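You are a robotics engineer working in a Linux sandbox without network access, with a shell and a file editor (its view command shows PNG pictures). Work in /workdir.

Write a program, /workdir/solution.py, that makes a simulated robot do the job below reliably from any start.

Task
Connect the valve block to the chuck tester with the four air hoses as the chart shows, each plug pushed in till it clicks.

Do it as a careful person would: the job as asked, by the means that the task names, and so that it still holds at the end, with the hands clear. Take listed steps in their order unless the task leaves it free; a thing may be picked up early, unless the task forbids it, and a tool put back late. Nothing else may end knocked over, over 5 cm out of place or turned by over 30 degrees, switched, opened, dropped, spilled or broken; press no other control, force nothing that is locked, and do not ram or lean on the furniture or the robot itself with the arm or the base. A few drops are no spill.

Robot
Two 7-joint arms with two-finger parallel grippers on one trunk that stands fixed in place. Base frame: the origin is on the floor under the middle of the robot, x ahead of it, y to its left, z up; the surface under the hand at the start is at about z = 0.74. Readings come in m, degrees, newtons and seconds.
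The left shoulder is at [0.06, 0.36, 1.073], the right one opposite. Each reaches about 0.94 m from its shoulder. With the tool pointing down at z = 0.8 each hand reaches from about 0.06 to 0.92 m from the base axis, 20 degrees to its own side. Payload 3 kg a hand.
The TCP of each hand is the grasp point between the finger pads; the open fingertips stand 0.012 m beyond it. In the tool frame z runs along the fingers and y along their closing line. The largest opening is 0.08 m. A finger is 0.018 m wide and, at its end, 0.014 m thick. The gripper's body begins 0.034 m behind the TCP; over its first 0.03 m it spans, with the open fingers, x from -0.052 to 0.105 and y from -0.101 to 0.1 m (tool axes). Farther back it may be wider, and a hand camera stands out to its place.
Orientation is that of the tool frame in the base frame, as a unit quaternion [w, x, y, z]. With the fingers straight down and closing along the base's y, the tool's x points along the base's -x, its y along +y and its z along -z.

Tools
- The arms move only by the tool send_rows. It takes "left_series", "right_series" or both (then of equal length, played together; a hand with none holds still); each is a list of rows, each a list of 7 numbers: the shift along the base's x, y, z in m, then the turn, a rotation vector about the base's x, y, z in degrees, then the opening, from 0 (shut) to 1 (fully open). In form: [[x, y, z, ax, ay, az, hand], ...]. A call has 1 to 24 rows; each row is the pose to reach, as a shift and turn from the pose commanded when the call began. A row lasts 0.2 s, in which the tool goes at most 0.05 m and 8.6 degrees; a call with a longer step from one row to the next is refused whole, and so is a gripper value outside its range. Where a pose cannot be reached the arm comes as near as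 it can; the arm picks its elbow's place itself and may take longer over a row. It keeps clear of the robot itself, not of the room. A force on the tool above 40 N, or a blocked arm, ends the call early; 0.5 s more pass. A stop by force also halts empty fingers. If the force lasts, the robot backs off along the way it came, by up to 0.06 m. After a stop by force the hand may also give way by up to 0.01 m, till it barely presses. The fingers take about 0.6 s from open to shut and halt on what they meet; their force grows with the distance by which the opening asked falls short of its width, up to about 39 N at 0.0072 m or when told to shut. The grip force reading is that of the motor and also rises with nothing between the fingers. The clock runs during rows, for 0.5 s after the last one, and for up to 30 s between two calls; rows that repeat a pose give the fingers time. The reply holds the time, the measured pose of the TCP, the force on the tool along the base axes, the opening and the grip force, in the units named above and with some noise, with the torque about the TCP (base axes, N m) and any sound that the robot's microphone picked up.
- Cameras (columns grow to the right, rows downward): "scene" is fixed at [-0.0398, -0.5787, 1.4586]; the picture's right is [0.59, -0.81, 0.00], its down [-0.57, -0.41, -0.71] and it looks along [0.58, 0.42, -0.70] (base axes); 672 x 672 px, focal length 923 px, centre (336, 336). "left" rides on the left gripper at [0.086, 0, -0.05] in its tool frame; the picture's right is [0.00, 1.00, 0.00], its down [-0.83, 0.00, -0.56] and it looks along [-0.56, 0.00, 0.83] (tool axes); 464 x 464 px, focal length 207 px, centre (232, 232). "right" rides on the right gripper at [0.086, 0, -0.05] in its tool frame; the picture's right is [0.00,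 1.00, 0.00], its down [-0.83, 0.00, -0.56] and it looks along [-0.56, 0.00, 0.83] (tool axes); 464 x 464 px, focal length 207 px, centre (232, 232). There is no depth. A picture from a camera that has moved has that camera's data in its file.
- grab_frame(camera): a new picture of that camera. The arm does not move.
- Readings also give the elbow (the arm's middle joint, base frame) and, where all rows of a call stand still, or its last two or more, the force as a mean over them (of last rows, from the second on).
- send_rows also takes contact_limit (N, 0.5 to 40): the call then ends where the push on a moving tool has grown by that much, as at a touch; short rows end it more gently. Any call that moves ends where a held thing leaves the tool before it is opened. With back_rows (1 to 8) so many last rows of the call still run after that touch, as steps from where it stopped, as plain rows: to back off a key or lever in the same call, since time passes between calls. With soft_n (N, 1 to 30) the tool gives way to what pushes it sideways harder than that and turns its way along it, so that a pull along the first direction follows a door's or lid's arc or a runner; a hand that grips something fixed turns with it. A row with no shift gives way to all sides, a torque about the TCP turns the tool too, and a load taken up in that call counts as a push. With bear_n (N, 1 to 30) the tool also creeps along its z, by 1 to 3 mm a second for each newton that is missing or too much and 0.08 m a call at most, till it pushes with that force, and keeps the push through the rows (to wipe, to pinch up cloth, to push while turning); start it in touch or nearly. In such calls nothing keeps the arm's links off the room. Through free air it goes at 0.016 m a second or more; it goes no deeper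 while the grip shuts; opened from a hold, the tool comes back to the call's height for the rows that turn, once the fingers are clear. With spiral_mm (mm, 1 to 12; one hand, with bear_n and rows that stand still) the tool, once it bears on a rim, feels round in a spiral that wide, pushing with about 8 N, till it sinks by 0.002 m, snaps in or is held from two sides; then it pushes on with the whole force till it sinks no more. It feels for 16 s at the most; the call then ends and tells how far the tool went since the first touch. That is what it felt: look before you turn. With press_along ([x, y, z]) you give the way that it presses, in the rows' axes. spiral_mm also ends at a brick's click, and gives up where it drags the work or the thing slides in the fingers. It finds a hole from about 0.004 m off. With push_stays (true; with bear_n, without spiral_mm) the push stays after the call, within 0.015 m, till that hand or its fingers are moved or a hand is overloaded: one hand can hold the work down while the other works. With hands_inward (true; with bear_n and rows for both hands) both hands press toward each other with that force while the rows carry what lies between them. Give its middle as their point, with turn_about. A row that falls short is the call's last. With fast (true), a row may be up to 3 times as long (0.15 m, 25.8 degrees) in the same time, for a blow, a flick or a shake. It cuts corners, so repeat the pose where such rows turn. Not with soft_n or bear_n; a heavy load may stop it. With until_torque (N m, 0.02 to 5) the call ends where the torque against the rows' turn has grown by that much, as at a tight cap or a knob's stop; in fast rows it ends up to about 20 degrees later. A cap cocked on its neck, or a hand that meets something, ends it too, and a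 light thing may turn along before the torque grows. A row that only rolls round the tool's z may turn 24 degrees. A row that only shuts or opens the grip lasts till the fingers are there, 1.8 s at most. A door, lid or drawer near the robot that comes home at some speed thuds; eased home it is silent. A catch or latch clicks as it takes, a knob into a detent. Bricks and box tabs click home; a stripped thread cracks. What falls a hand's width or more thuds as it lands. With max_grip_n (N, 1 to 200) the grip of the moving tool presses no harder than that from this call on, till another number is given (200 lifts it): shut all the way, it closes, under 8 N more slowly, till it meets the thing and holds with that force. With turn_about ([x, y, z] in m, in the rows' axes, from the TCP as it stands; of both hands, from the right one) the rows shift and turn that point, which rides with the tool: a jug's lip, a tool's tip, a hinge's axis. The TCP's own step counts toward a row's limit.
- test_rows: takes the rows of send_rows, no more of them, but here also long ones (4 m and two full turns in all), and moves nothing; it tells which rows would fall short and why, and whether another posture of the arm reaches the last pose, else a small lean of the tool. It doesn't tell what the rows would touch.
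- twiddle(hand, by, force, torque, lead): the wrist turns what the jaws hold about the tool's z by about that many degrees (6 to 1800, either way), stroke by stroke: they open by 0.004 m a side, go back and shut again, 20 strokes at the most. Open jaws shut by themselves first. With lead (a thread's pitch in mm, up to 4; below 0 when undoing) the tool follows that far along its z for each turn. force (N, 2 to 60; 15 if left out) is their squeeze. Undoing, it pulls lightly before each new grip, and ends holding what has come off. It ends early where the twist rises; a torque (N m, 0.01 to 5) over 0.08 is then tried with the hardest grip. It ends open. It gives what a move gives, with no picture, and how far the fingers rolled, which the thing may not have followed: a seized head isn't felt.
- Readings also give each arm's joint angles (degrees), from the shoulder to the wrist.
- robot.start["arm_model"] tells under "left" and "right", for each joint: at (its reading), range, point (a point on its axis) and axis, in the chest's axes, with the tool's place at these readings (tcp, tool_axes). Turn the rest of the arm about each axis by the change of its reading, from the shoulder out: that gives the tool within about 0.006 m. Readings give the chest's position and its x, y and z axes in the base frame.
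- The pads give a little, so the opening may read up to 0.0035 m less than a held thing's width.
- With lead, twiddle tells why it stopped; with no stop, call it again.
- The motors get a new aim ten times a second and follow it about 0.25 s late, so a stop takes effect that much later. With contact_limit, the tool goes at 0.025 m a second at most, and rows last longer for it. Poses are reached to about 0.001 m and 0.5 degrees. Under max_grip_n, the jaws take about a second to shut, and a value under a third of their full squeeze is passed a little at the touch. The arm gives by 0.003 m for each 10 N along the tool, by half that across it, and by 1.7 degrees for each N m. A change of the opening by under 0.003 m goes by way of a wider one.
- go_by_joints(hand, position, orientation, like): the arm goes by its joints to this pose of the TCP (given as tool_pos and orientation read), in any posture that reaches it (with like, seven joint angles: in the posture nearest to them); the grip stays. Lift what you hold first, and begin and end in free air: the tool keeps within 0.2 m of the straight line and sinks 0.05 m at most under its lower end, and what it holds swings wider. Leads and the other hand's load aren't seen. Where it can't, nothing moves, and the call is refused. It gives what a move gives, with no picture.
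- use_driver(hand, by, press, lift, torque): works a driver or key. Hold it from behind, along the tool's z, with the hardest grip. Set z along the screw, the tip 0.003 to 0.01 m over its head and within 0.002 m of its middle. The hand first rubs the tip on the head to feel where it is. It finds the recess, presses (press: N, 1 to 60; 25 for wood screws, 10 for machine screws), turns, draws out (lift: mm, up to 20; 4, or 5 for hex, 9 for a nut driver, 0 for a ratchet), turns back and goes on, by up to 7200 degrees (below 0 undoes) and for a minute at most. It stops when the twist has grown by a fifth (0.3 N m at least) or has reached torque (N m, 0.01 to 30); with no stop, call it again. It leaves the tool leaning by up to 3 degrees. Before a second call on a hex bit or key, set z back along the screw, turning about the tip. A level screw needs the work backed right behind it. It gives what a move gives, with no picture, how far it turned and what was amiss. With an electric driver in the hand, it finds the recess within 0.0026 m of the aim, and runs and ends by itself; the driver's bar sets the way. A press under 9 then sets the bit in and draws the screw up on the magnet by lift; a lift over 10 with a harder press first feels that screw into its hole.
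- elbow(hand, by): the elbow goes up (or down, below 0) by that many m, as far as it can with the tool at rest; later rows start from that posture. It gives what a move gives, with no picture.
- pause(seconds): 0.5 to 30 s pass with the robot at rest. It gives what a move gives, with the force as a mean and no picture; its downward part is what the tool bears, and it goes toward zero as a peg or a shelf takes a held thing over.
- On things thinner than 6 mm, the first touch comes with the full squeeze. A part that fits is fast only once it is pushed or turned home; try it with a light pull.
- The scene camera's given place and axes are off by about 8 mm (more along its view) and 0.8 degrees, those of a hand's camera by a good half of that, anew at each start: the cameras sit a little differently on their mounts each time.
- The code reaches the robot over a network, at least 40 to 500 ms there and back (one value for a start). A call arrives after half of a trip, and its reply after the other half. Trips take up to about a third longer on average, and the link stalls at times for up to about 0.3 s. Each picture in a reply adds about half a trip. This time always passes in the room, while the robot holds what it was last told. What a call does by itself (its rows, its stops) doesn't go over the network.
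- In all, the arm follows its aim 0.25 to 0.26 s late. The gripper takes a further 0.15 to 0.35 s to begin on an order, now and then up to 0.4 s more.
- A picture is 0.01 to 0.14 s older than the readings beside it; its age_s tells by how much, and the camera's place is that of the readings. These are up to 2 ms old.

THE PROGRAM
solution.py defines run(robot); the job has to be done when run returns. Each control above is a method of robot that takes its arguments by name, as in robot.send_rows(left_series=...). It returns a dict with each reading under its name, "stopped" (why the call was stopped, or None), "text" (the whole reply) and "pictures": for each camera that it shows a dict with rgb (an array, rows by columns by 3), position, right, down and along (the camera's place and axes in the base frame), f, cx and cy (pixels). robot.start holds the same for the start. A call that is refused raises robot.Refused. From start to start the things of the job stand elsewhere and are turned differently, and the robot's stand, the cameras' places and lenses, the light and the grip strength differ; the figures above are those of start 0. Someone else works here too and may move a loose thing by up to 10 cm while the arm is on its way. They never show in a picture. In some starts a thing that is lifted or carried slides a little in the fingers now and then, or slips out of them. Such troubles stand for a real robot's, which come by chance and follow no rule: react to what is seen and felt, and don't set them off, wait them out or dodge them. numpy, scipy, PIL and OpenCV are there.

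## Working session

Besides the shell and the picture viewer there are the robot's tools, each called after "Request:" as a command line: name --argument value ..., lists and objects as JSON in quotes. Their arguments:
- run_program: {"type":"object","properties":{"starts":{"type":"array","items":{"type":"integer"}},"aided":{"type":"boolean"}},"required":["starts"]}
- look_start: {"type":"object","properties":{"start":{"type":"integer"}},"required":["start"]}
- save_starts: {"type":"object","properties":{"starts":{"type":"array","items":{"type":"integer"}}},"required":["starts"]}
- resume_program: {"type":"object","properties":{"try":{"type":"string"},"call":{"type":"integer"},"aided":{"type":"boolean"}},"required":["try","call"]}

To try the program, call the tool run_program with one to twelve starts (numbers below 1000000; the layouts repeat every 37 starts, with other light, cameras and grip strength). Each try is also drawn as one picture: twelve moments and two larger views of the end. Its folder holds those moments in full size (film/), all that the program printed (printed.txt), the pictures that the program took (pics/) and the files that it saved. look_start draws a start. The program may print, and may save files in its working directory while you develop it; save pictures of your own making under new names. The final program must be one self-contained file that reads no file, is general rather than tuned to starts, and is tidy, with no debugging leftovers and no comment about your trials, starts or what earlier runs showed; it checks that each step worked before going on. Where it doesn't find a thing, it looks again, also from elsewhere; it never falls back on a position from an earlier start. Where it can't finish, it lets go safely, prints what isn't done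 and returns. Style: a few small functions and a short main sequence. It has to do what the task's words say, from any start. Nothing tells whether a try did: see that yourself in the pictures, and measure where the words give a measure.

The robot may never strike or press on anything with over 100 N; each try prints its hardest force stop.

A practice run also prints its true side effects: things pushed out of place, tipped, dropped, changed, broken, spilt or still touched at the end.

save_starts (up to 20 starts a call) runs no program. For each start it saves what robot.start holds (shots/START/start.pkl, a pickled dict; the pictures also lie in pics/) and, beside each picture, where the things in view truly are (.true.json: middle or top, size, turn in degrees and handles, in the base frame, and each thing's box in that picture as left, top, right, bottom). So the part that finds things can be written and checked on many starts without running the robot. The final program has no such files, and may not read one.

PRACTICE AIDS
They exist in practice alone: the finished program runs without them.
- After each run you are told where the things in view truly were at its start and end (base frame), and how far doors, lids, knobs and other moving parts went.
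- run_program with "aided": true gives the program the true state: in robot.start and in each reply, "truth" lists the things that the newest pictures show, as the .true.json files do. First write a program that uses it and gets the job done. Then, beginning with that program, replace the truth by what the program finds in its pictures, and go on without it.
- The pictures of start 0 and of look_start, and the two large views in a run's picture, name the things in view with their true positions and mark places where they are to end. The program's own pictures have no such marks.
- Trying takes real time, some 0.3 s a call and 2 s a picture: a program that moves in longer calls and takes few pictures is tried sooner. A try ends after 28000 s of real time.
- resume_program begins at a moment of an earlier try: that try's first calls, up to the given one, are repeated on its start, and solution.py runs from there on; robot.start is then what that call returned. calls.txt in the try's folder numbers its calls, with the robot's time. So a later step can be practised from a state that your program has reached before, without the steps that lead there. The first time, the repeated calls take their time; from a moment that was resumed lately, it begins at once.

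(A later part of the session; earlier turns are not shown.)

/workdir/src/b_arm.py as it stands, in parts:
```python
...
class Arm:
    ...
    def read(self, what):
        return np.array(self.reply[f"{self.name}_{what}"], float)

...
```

```bash
cd /workdir && python dev/show.py runs/012_start0 maps; cat > dev/sec.sh <<'E'
#!/bin/bash
# sec.sh run from to  : log lines of calls from..to
awk -v a=$2 -v b=$3 '{ if (match($0,/^ +#[0-9]+/)) n=substr($1,2)+0; if (n>=a && n<=b) print }' runs/$1/log.txt | sed "s/ j\[[^]]*\]//; s/ send//; s/'//g; s/, /,/g" | cut -c1-${4:-190}
E
chmod +x dev/sec.sh; grep -E "^rake|bear_n': 6|passed" runs/012_start0/log.txt | sed "s/ j\[[^]]*\]//; s/{.*}//" | cut -c1-170; n=$(grep -m1 ^carry runs/012_start0/log.txt | sed 's/.*@//; s/ .*//'); dev/sec.sh 012_start0 $((n-8)) $((n+14)) 700
```

```text
rake @44 right yellow [-122.0, -200.0] h262 s0.92
   #49 t78.2 send r n23 pos[464.5, -245.4, 754.4] e[33.7, 0.5, -0.1] F[-1.0, 0.2, 0.2] w0.0   stopped in row 8 (right hand): the force on the tool changed by as muc
rake @53 left yellow [-62.8, 277.9] h80 s0.86
   #58 t95.8 send l n23 pos[465.3, 205.7, 754.2] e[35.8, 0.4, -3.8] F[-0.7, -1.5, 0.2] w0.0001   stopped in row 17 (left hand): the force on the tool changed by as muc
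rake @62 right red [-37.6, -307.6] h269 s0.89
   #67 t115.1 send r n23 pos[435.1, -351.9, 754.1] e[5.3, 0.8, -0.4] F[4.4, 0.4, 4.4] w0.0   
rake @71 left red [-28.0, 166.8] h83 s0.86
   #76 t135.4 send l n23 pos[406.3, 78.8, 755.8] e[1.5, 0.0, -8.6] F[2.9, -0.6, 4.9] w0.0001   
rake @80 right yellow [-129.0, -200.0] h271 s0.90
   #85 t154.6 send r n23 pos[417.0, -228.7, 755.0] e[2.8, 0.0, -0.2] F[4.6, 0.8, 7.0] w0.0   
rake @89 left red [-47.2, 161.9] h81 s0.90
   #94 t174.0 send l n23 pos[457.8, 100.2, 754.4] e[34.9, 0.4, -15.7] F[-0.2, -0.7, 2.1] w0.0001   stopped in row 18 (left hand): the force on the tool changed by as muc
rake @98 left red [-57.8, 162.9] h81 s0.92
   #103 t190.1 send l n23 pos[455.8, 80.4, 754.4] e[36.0, 0.1, -15.6] F[0.2, -0.5, -0.7] w0.0001   stopped in row 18 (left hand): the force on the tool changed by as muc
rake @275 left red [-37.9, 207.5] h52 s0.89
   #280 t494.3 send l n23 pos[514.9, 144.4, 770.5] e[94.3, -1.0, -1.5] F[-2.5, -2.0, 6.7] w0.0126   stopped in row 8 (left hand): the force on the tool passed its limit a
rake @284 left red [-44.5, 210.7] h51 s0.90
   #289 t508.0 send l n23 pos[447.4, 133.5, 754.3] e[44.6, 1.3, -16.0] F[-0.4, -0.4, 0.4] w0.0   stopped in row 17 (left hand): the force on the tool changed by as muc
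rake @293 left red [-46.4, 212.4] h52 s0.91
   #298 t522.5 send l n23 pos[452.6, 149.8, 754.3] e[36.8, -0.2, -17.7] F[-1.0, -0.5, 0.3] w0.0   stopped in row 19 (left hand): the force on the tool changed by as muc
rake @302 left red [-55.2, 214.0] h54 s0.91
   #307 t534.1 send l n23 pos[505.1, 151.2, 770.5] e[92.2, 0.6, -1.2] F[-1.0, 0.4, 2.9] w0.0   stopped in row 6 (left hand): the force on the tool passed its limit a
rake @311 left red [-55.5, 213.5] h54 s0.91
   #316 t546.2 send l n23 pos[486.2, 125.1, 763.3] e[84.8, -0.3, -3.8] F[0.7, -0.2, 0.0] w0.0   stopped in row 8 (left hand): the force on the tool passed its limit a
rake @320 left red [-75.0, 222.0] h62 s0.94
   #325 t559.2 send l n23 pos[478.6, 158.8, 769.0] e[57.9, -0.8, 0.5] F[0.0, 0.1, 0.2] w0.0   stopped in row 10 (left hand): the force on the tool passed its limit 
rake @329 left red [-78.8, 222.4] h63 s0.93
   #334 t570.0 send l n23 pos[486.9, 138.2, 771.5] e[74.9, -0.4, -0.2] F[0.5, -0.1, 0.5] w0.0   stopped in row 6 (left hand): the force on the tool passed its limit a
rake @338 left red [-79.4, 223.2] h63 s0.95
   #343 t584.5 send l n23 pos[432.4, 160.5, 754.9] e[21.8, -0.0, -15.5] F[-0.6, 0.2, 0.2] w0.0   stopped in row 20 (left hand): the force on the tool changed by as muc
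rake @347 left red [-86.0, 224.5] h66 s0.93
   #352 t599.4 send l n23 pos[405.5, 129.0, 760.9] e[1.1, 0.6, -3.6] F[1.9, -0.5, 5.4] w0.0   
   #108 t200.2 l n12 pos[377.8,97.1,856.9] e[1.3,-0.8,0.7] F[-1.0,0.4,0.5] w0.0503   
   #109 t201.1 l n1 pos[377.2,96.8,857.0] e[0.7,-1.1,0.8] F[-0.6,0.2,-0.1] w0.0503   
   #111 t202.8 l n2 pos[378.2,95.9,818.6] e[1.3,-2.5,2.4] F[0.6,0.4,0.7] w0.0244   
   #112 t203.7 l n1 pos[376.6,94.7,780.5] e[-0.3,-3.7,2.3] F[-0.6,-0.2,0.2] w0.0244   
   #113 t204.6 l n1 pos[376.7,95.2,780.6] e[-0.2,-3.2,2.4] F[0.2,0.5,0.3] w0.0244   
   #114 t206.6 l n6 pos[377.2,98.9,757.7] e[0.3,-1.0,1.5] F[0.2,0.0,-0.5] w0.0244 {contact_limit: 5}  
   #115 t208.3 l n3 pos[377.3,99.0,757.7] e[0.4,-0.9,1.5] F[-0.1,-0.4,-0.5] w0.0168   
   held [-3.6,-0.0,9.1]
carry @115 left 
   #116 t209.8 l n4 pos[377.4,99.2,801.1] e[0.5,-0.7,-0.1] F[-0.5,-0.6,-0.2] w0.0168   
   #118 t213.5 l n13 pos[459.9,-9.1,797.9] e[0.6,0.1,-1.3] F[-0.2,-0.1,-0.2] w0.0169   
   #119 t215.3 l n5 pos[528.2,-8.7,793.6] e[2.3,0.4,-0.3] F[0.5,-1.0,0.0] w0.0171   
   #120 t216.2 l n1 pos[528.2,-8.6,793.8] e[2.3,0.5,-0.1] F[-0.1,0.7,0.0] w0.0171   
push_in @121 left 
   #122 t217.6 l n1 pos[536.0,-9.7,793.9] e[2.3,-0.4,-0.1] F[0.1,-0.4,0.3] w0.0167   
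   #123 t221.3 l n1 pos[555.0,-10.3,795.2] e[21.3,-1.0,1.2] F[-2.1,-0.5,-0.4] w0.0167 {bear_n: 20,spiral_mm: 6,press_along: [0.9999995528690091,0.0009456541554933507,0.0]} snap stopped in row 1 (left hand): it sank and bears again,or is held from
       clock: 221.3 | left_tool_pos: [0.555,-0.0103,0.7952] | left_orientation: [0.001,0.968,0.001,0.252] | left_wrist_force: [-2.1,-0.5,-0.4] | left_mean force: [-5.72,-0.11,0.49] | left_moment: [-0.02,-0.03,-0.01] | left_width: 0.0167 | left_finger_force: 38.8 | left_joint angles: [157.9,-65.1,-115.0,117.3,-110.5,60.1,-76.1] | left_elbow: [0.3654,0.4041,1.1762] | right_tool_pos: [0.4371,-0.3191,0.9967] | right_orientation: [-0.088,-0.002,0.996,0.0] | right_wrist_force: [0.0,-1.1,0.9] | right_mean force: [-0.09,0.15,0.13] | right_moment: [0.0,0.02,0.03] | right_width: 0.0 | right_finger_force: 19.5 | ri
   #124 t222.9 l n4 pos[554.9,-10.2,795.0] e[3.9,0.1,-0.2] F[8.2,-1.8,-1.8] w0.0167   
   #125 t223.8 l n1 pos[555.0,-10.3,795.1] e[1.0,0.0,-0.1] F[1.4,0.8,0.5] w0.0167   
   #126 t225.6 l n3 pos[554.1,-10.8,795.0] e[0.1,-0.5,-0.2] F[0.7,0.0,0.0] w0.024   
   #127 t226.7 l n2 pos[552.1,-8.3,861.0] e[-1.9,2.0,1.0] F[0.6,-0.7,0.5] w0.024   
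   #128 t230.1 l n13 pos[493.2,100.1,932.9] e[-1.0,0.7,0.2] F[0.3,-0.8,0.3] w0.024   
   #129 t233.2 l n12 pos[439.2,199.8,999.7] e[0.2,-0.9,-0.1] F[1.1,1.3,-0.4] w0.024   
overlook @129  
    rL[-66,163]h78s0.94 rR[-165,-310]h260s0.91 bL[-271,206]h92s0.95 bR[-244,-275]h272s0.94 yL[-156,279]h84s0.92 yR[-166,-204]h267s0.88 gR[-193,-337]h271s0.89
pick_up @131 left blue [-270.6,206.0] h92 s0.95
```

View /workdir/v/a.png

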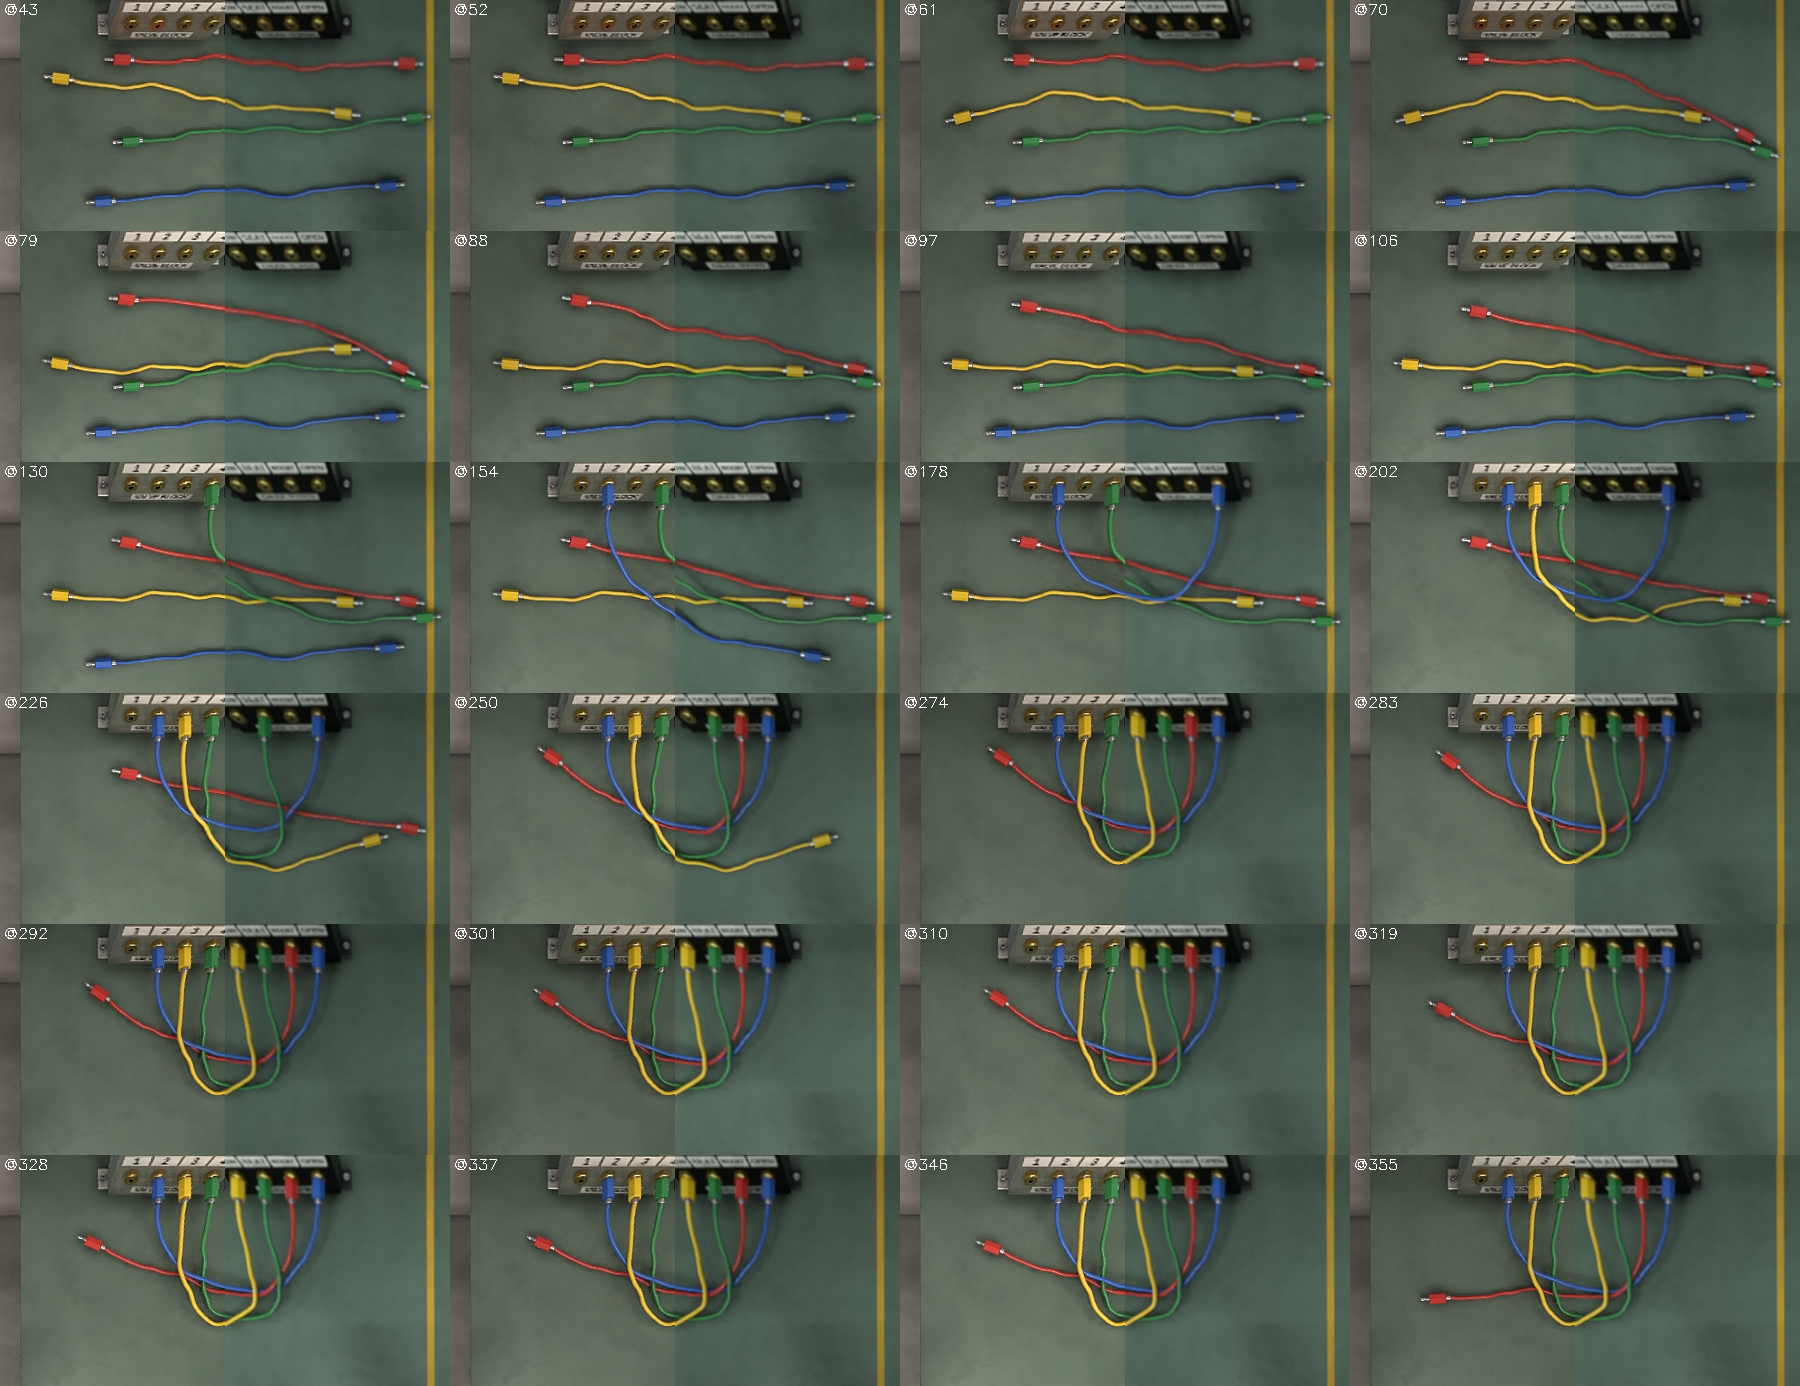

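```bash
cd /workdir && cat > dev/hook.py <<'E'
import numpy as np, itertools
from scipy.spatial.transform import Rotation as R
def box(*s,d=0.006): return np.stack(np.meshgrid(*(np.linspace(a,b,int((b-a)/d)+2) for a,b in s)),-1).reshape(-1,3)
body=box((-.017,.017),(-.1,.1),(-.105,-.034),d=.01); rear=box((-.052,-.028),(-.018,.018),(-.081,-.044))
cam=np.array([[x,y,z] for x,z in((.071,-.063),(.081,-.056),(.091,-.049),(.105,-.069),(.086,-.083)) for y in(-.013,0,.013)])
res=[]
for w in (0.0,0.08):
  for hd in list(range(120,241,5))+list(range(-40,41,5)):
    for lean in range(-45,50,5):
      for roll in ((0,) if w==0 else range(0,36,5)):
        rot=R.from_euler('ZYX',[hd,-lean,180],degrees=True)*R.from_euler('X',roll,degrees=True)
        fs=[box((-.009,.009),sorted((s*w/2,s*(w/2+.014))),(-.034,.012),d=.007) for s in(1,-1)]
        fs=[rot.apply(f) for f in fs]; f=np.vstack(fs) if w==0 else min(fs,key=lambda f:f[:,2].min())
        dz=0.7415-f[:,2].min()
        rest=rot.apply(np.vstack([body,rear,cam])); 
        if w: rest=np.vstack([rest,max(fs,key=lambda f:f[:,2].min())])
        low=rest[:,2].min()+dz
        if low<0.759: continue
        A=np.vstack([f,rest]); z=A[:,2]+dz
        lim=np.where((z>.772)&(z<.798),0,np.where(z<.826,.011,np.where(z<.855,.018,.09)))-.004
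        u=(lim-A[:,0]).min()
        tip=f[f[:,2]+dz<0.7485]; 
        over=np.degrees(np.arctan2(rot.apply([0,0,1])[0],-rot.apply([0,0,1])[2]))
        res.append((round((u+tip[:,0].min())*1000,1),round(over),w,hd,lean,roll,round(low,3),round(u*1000,1)))
for ov in (16,21,26,31,36,46):
    print(ov,sorted([r for r in res if r[1]<ov and r[2]>0],reverse=True)[:3],sorted([r for r in res if r[1]<ov and r[2]==0],reverse=True)[:1])
E
python dev/hook.py | sed 's/np.float64//g'
```

```text
16 [((-33.3), 15, 0.08, 170, -20, 25, (0.76), (-39.8)), ((-34.6), 12, 0.08, 170, -15, 15, (0.765), (-37.8)), ((-35.5), 11, 0.08, 170, -15, 20, (0.766), (-39.1))] [((-39.1), 15, 0.0, 180, -15, 0, (0.779), (-31.8))]
21 [((-29.1), 19, 0.08, 175, -20, 15, (0.764), (-31.3)), ((-29.5), 18, 0.08, 175, -20, 20, (0.765), (-32.5)), ((-29.8), 20, 0.08, 180, -20, 25, (0.76), (-30.8))] [((-33.4), 20, 0.0, 180, -20, 0, (0.771), (-26.8))]
26 [((-18.6), 25, 0.08, 180, -25, 20, (0.763), (-20.4)), ((-22.3), 24, 0.08, 175, -25, 15, (0.764), (-26.5)), ((-24.2), 25, 0.08, 180, -25, 15, (0.764), (-24.1))] [((-27.4), 25, 0.0, 180, -25, 0, (0.762), (-21.5))]
31 [((-13.4), 30, 0.08, 180, -30, 15, (0.761), (-15.2)), ((-15.9), 30, 0.08, 180, -30, 20, (0.761), (-19.8)), ((-18.2), 29, 0.08, 175, -30, 15, (0.761), (-24.4))] [((-27.4), 25, 0.0, 180, -25, 0, (0.762), (-21.5))]
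36 [((-12.4), 35, 0.08, 0, 35, 15, (0.761), (-15.0)), ((-13.1), 35, 0.08, 0, 35, 20, (0.759), (-19.2)), ((-13.4), 30, 0.08, 180, -30, 15, (0.761), (-15.2))] [((-27.4), 25, 0.0, 180, -25, 0, (0.762), (-21.5))]
46 [((-11.7), 36, 0.08, -5, 35, 20, (0.759), (-13.6)), ((-12.0), 40, 0.08, 0, 40, 15, (0.76), (-16.3)), ((-12.4), 35, 0.08, 0, 35, 15, (0.761), (-15.0))] [((-27.4), 25, 0.0, 180, -25, 0, (0.762), (-21.5))]
```

```bash
cd /workdir && grep -B1 -E "^overlook" runs/012_start0/log.txt | grep '#' | sed -E 's/ t[0-9.]+ send//; s/pos.*j\[/[/' | tr '\n' ' '; echo; grep -E "spiral_mm" runs/012_start0/log.txt | sed -E "s/\{.*\}//; s/stopped in row 1 .[a-z]+ hand.:/ /" | cut -c1-230; grep held runs/012_start0/log.txt | grep -v '#' | cut -c1-30| tr '\n' ' '; grep -A3 spiral_mm runs/012_start0/log.txt | grep -E " n4 " | sed 's/.*F/F/; s/ w.*//' | tr '\n' ' '; python dev/show.py runs/012_start0 carry,pick_up; python - <<'E'
import re
t=open('/workdir/runs/012_start0/calls.txt').read().split('\n'); print([l[:300] for l in t[121:124]])
E
```

```text
   #42 r n12 [-21, -18, 27, 146, 10, 61, -2]       #51 r n5 [-28, -20, 33, 147, 14, 61, -5]       #60 l n4 [18, -13, 3, 143, 5, 59, 19]       #69 r n4 [33, -19, -26, 147, -8, 60, 13]       #78 l n5 [52, -16, -31, 143, -5, 60, 25]       #87 r n5 [70, -38, -62, 146, -32, 69, 33]       #96 l n5 [72, -20, -49, 142, -12, 61, 32]       #105 l n5 [86, -29, -62, 142, -23, 63, 41]       #129 l n12 [100, -47, -72, 140, -40, 73, 55]       #153 l n12 [92, -34, -67, 141, -28, 66, 46]       #177 r n12 [30, -20, -25, 147, -7, 60, 12]       #201 l n12 [96, -39, -70, 140, -33, 69, 50]       #225 r n12 [32, -20, -26, 147, -8, 61, 13]       #249 r n12 [36, -20, -29, 147, -10, 61, 14]       #273 r n12 [30, -20, -24, 147, -7, 61, 12]       #282 l n5 [98, -46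, -71, 140, -39, 72, 54]       #291 l n4 [101, -49, -74, 139, -42, 75, 56]       #300 l n4 [100, -48, -73, 140, -41, 74, 56]       #309 l n5 [99, -46, -72, 140, -40, 73, 55]       #318 l n5 [100, -49, -73, 140, -42, 74, 56]       #327 l n4 [99, -47, -72, 140, -40, 73, 55]       #336 l n5 [99, -45, -72, 140, -39, 72, 53]       #345 l n4 [98, -45, -72, 140, -38, 72, 54]       #354 l n5 [101, -51, -73, 140, -43, 75, 57]    
   #123 t221.3 send l n1 pos[555.0, -10.3, 795.2] e[21.3, -1.0, 1.2] F[-2.1, -0.5, -0.4] w0.0167 j[158, -65, -115, 117, -110, 60, -76]  snap   it sank and bears again, or is held from
   #147 t261.9 send l n1 pos[554.2, 69.6, 793.1] e[20.3, -1.2, 0.9] F[0.3, 1.0, 0.8] w0.0172 j[150, -55, -120, 126, -111, 50, -75]  snap   it sank and bears again, or is held from
   #171 t305.5 send r n1 pos[552.7, -229.7, 792.5] e[16.8, -1.1, 0.1] F[-1.1, -0.2, -1.3] w0.0174 j[26, 29, -15, 124, -145, 0, -20]  snap   it sank and bears again, or is held fro
   #195 t348.7 send l n1 pos[554.7, 29.7, 792.1] e[19.8, -0.6, 0.3] F[0.4, -0.7, -1.6] w0.0173 j[154, -60, -118, 122, -111, 55, -76]  snap   it sank and bears again, or is held from
   #219 t390.5 send r n1 pos[552.1, -150.0, 792.0] e[18.9, 0.4, -1.3] F[-1.5, -0.6, -1.1] w0.0171 j[38, 31, -20, 124, -114, 1, -44]  snap   it sank and bears again, or is held fro
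   #243 t431.0 send r n1 pos[554.0, -189.8, 793.9] e[19.2, 0.3, 0.1] F[-0.2, -0.7, -1.0] w0.0169 j[36, 31, -22, 122, -135, -2, -25]  snap   it sank and bears again, or is held fro
   #267 t472.7 send r n1 pos[552.6, -110.1, 793.1] e[18.5, -1.5, 1.1] F[-0.7, -0.2, -3.3] w0.0172 j[49, 33, -29, 125, -93, -2, -58]  snap   it sank and bears again, or is held fro
   #372 t629.2 send l n1 pos[555.0, 109.6, 792.6] e[20.5, -1.5, 1.0] F[-2.4, 1.3, 0.1] w0.0155 j[141, -58, -116, 130, -116, 51, -77]  snap   it sank and bears again, or is held from
   held [-3.6, -0.0, 9.1]    held [-2.2, -0.0, 7.9]    held [-1.6, -0.0, 7.4]    held [-2.4, -0.0, 7.0]    held [-1.7, 0.0, 7.1]    held [-3.5, 0.0, 7.8]    held [-1.9, 0.0, 7.2]    held [-2.4, 0.0, 7.0] F[8.2, -1.8, -1.8] F[9.3, -2.2, 1.4] F[6.9, -0.2, 0.0] F[9.2, -1.7, -1.4] F[8.6, 0.4, -1.7] F[7.5, -0.9, 0.0] F[8.0, 1.5, -2.0] F[10.5, -4.2, 0.9] ['122 217.6 s send_rows', '123 221.3 s send_rows', '124 222.9 s send_rows']
```

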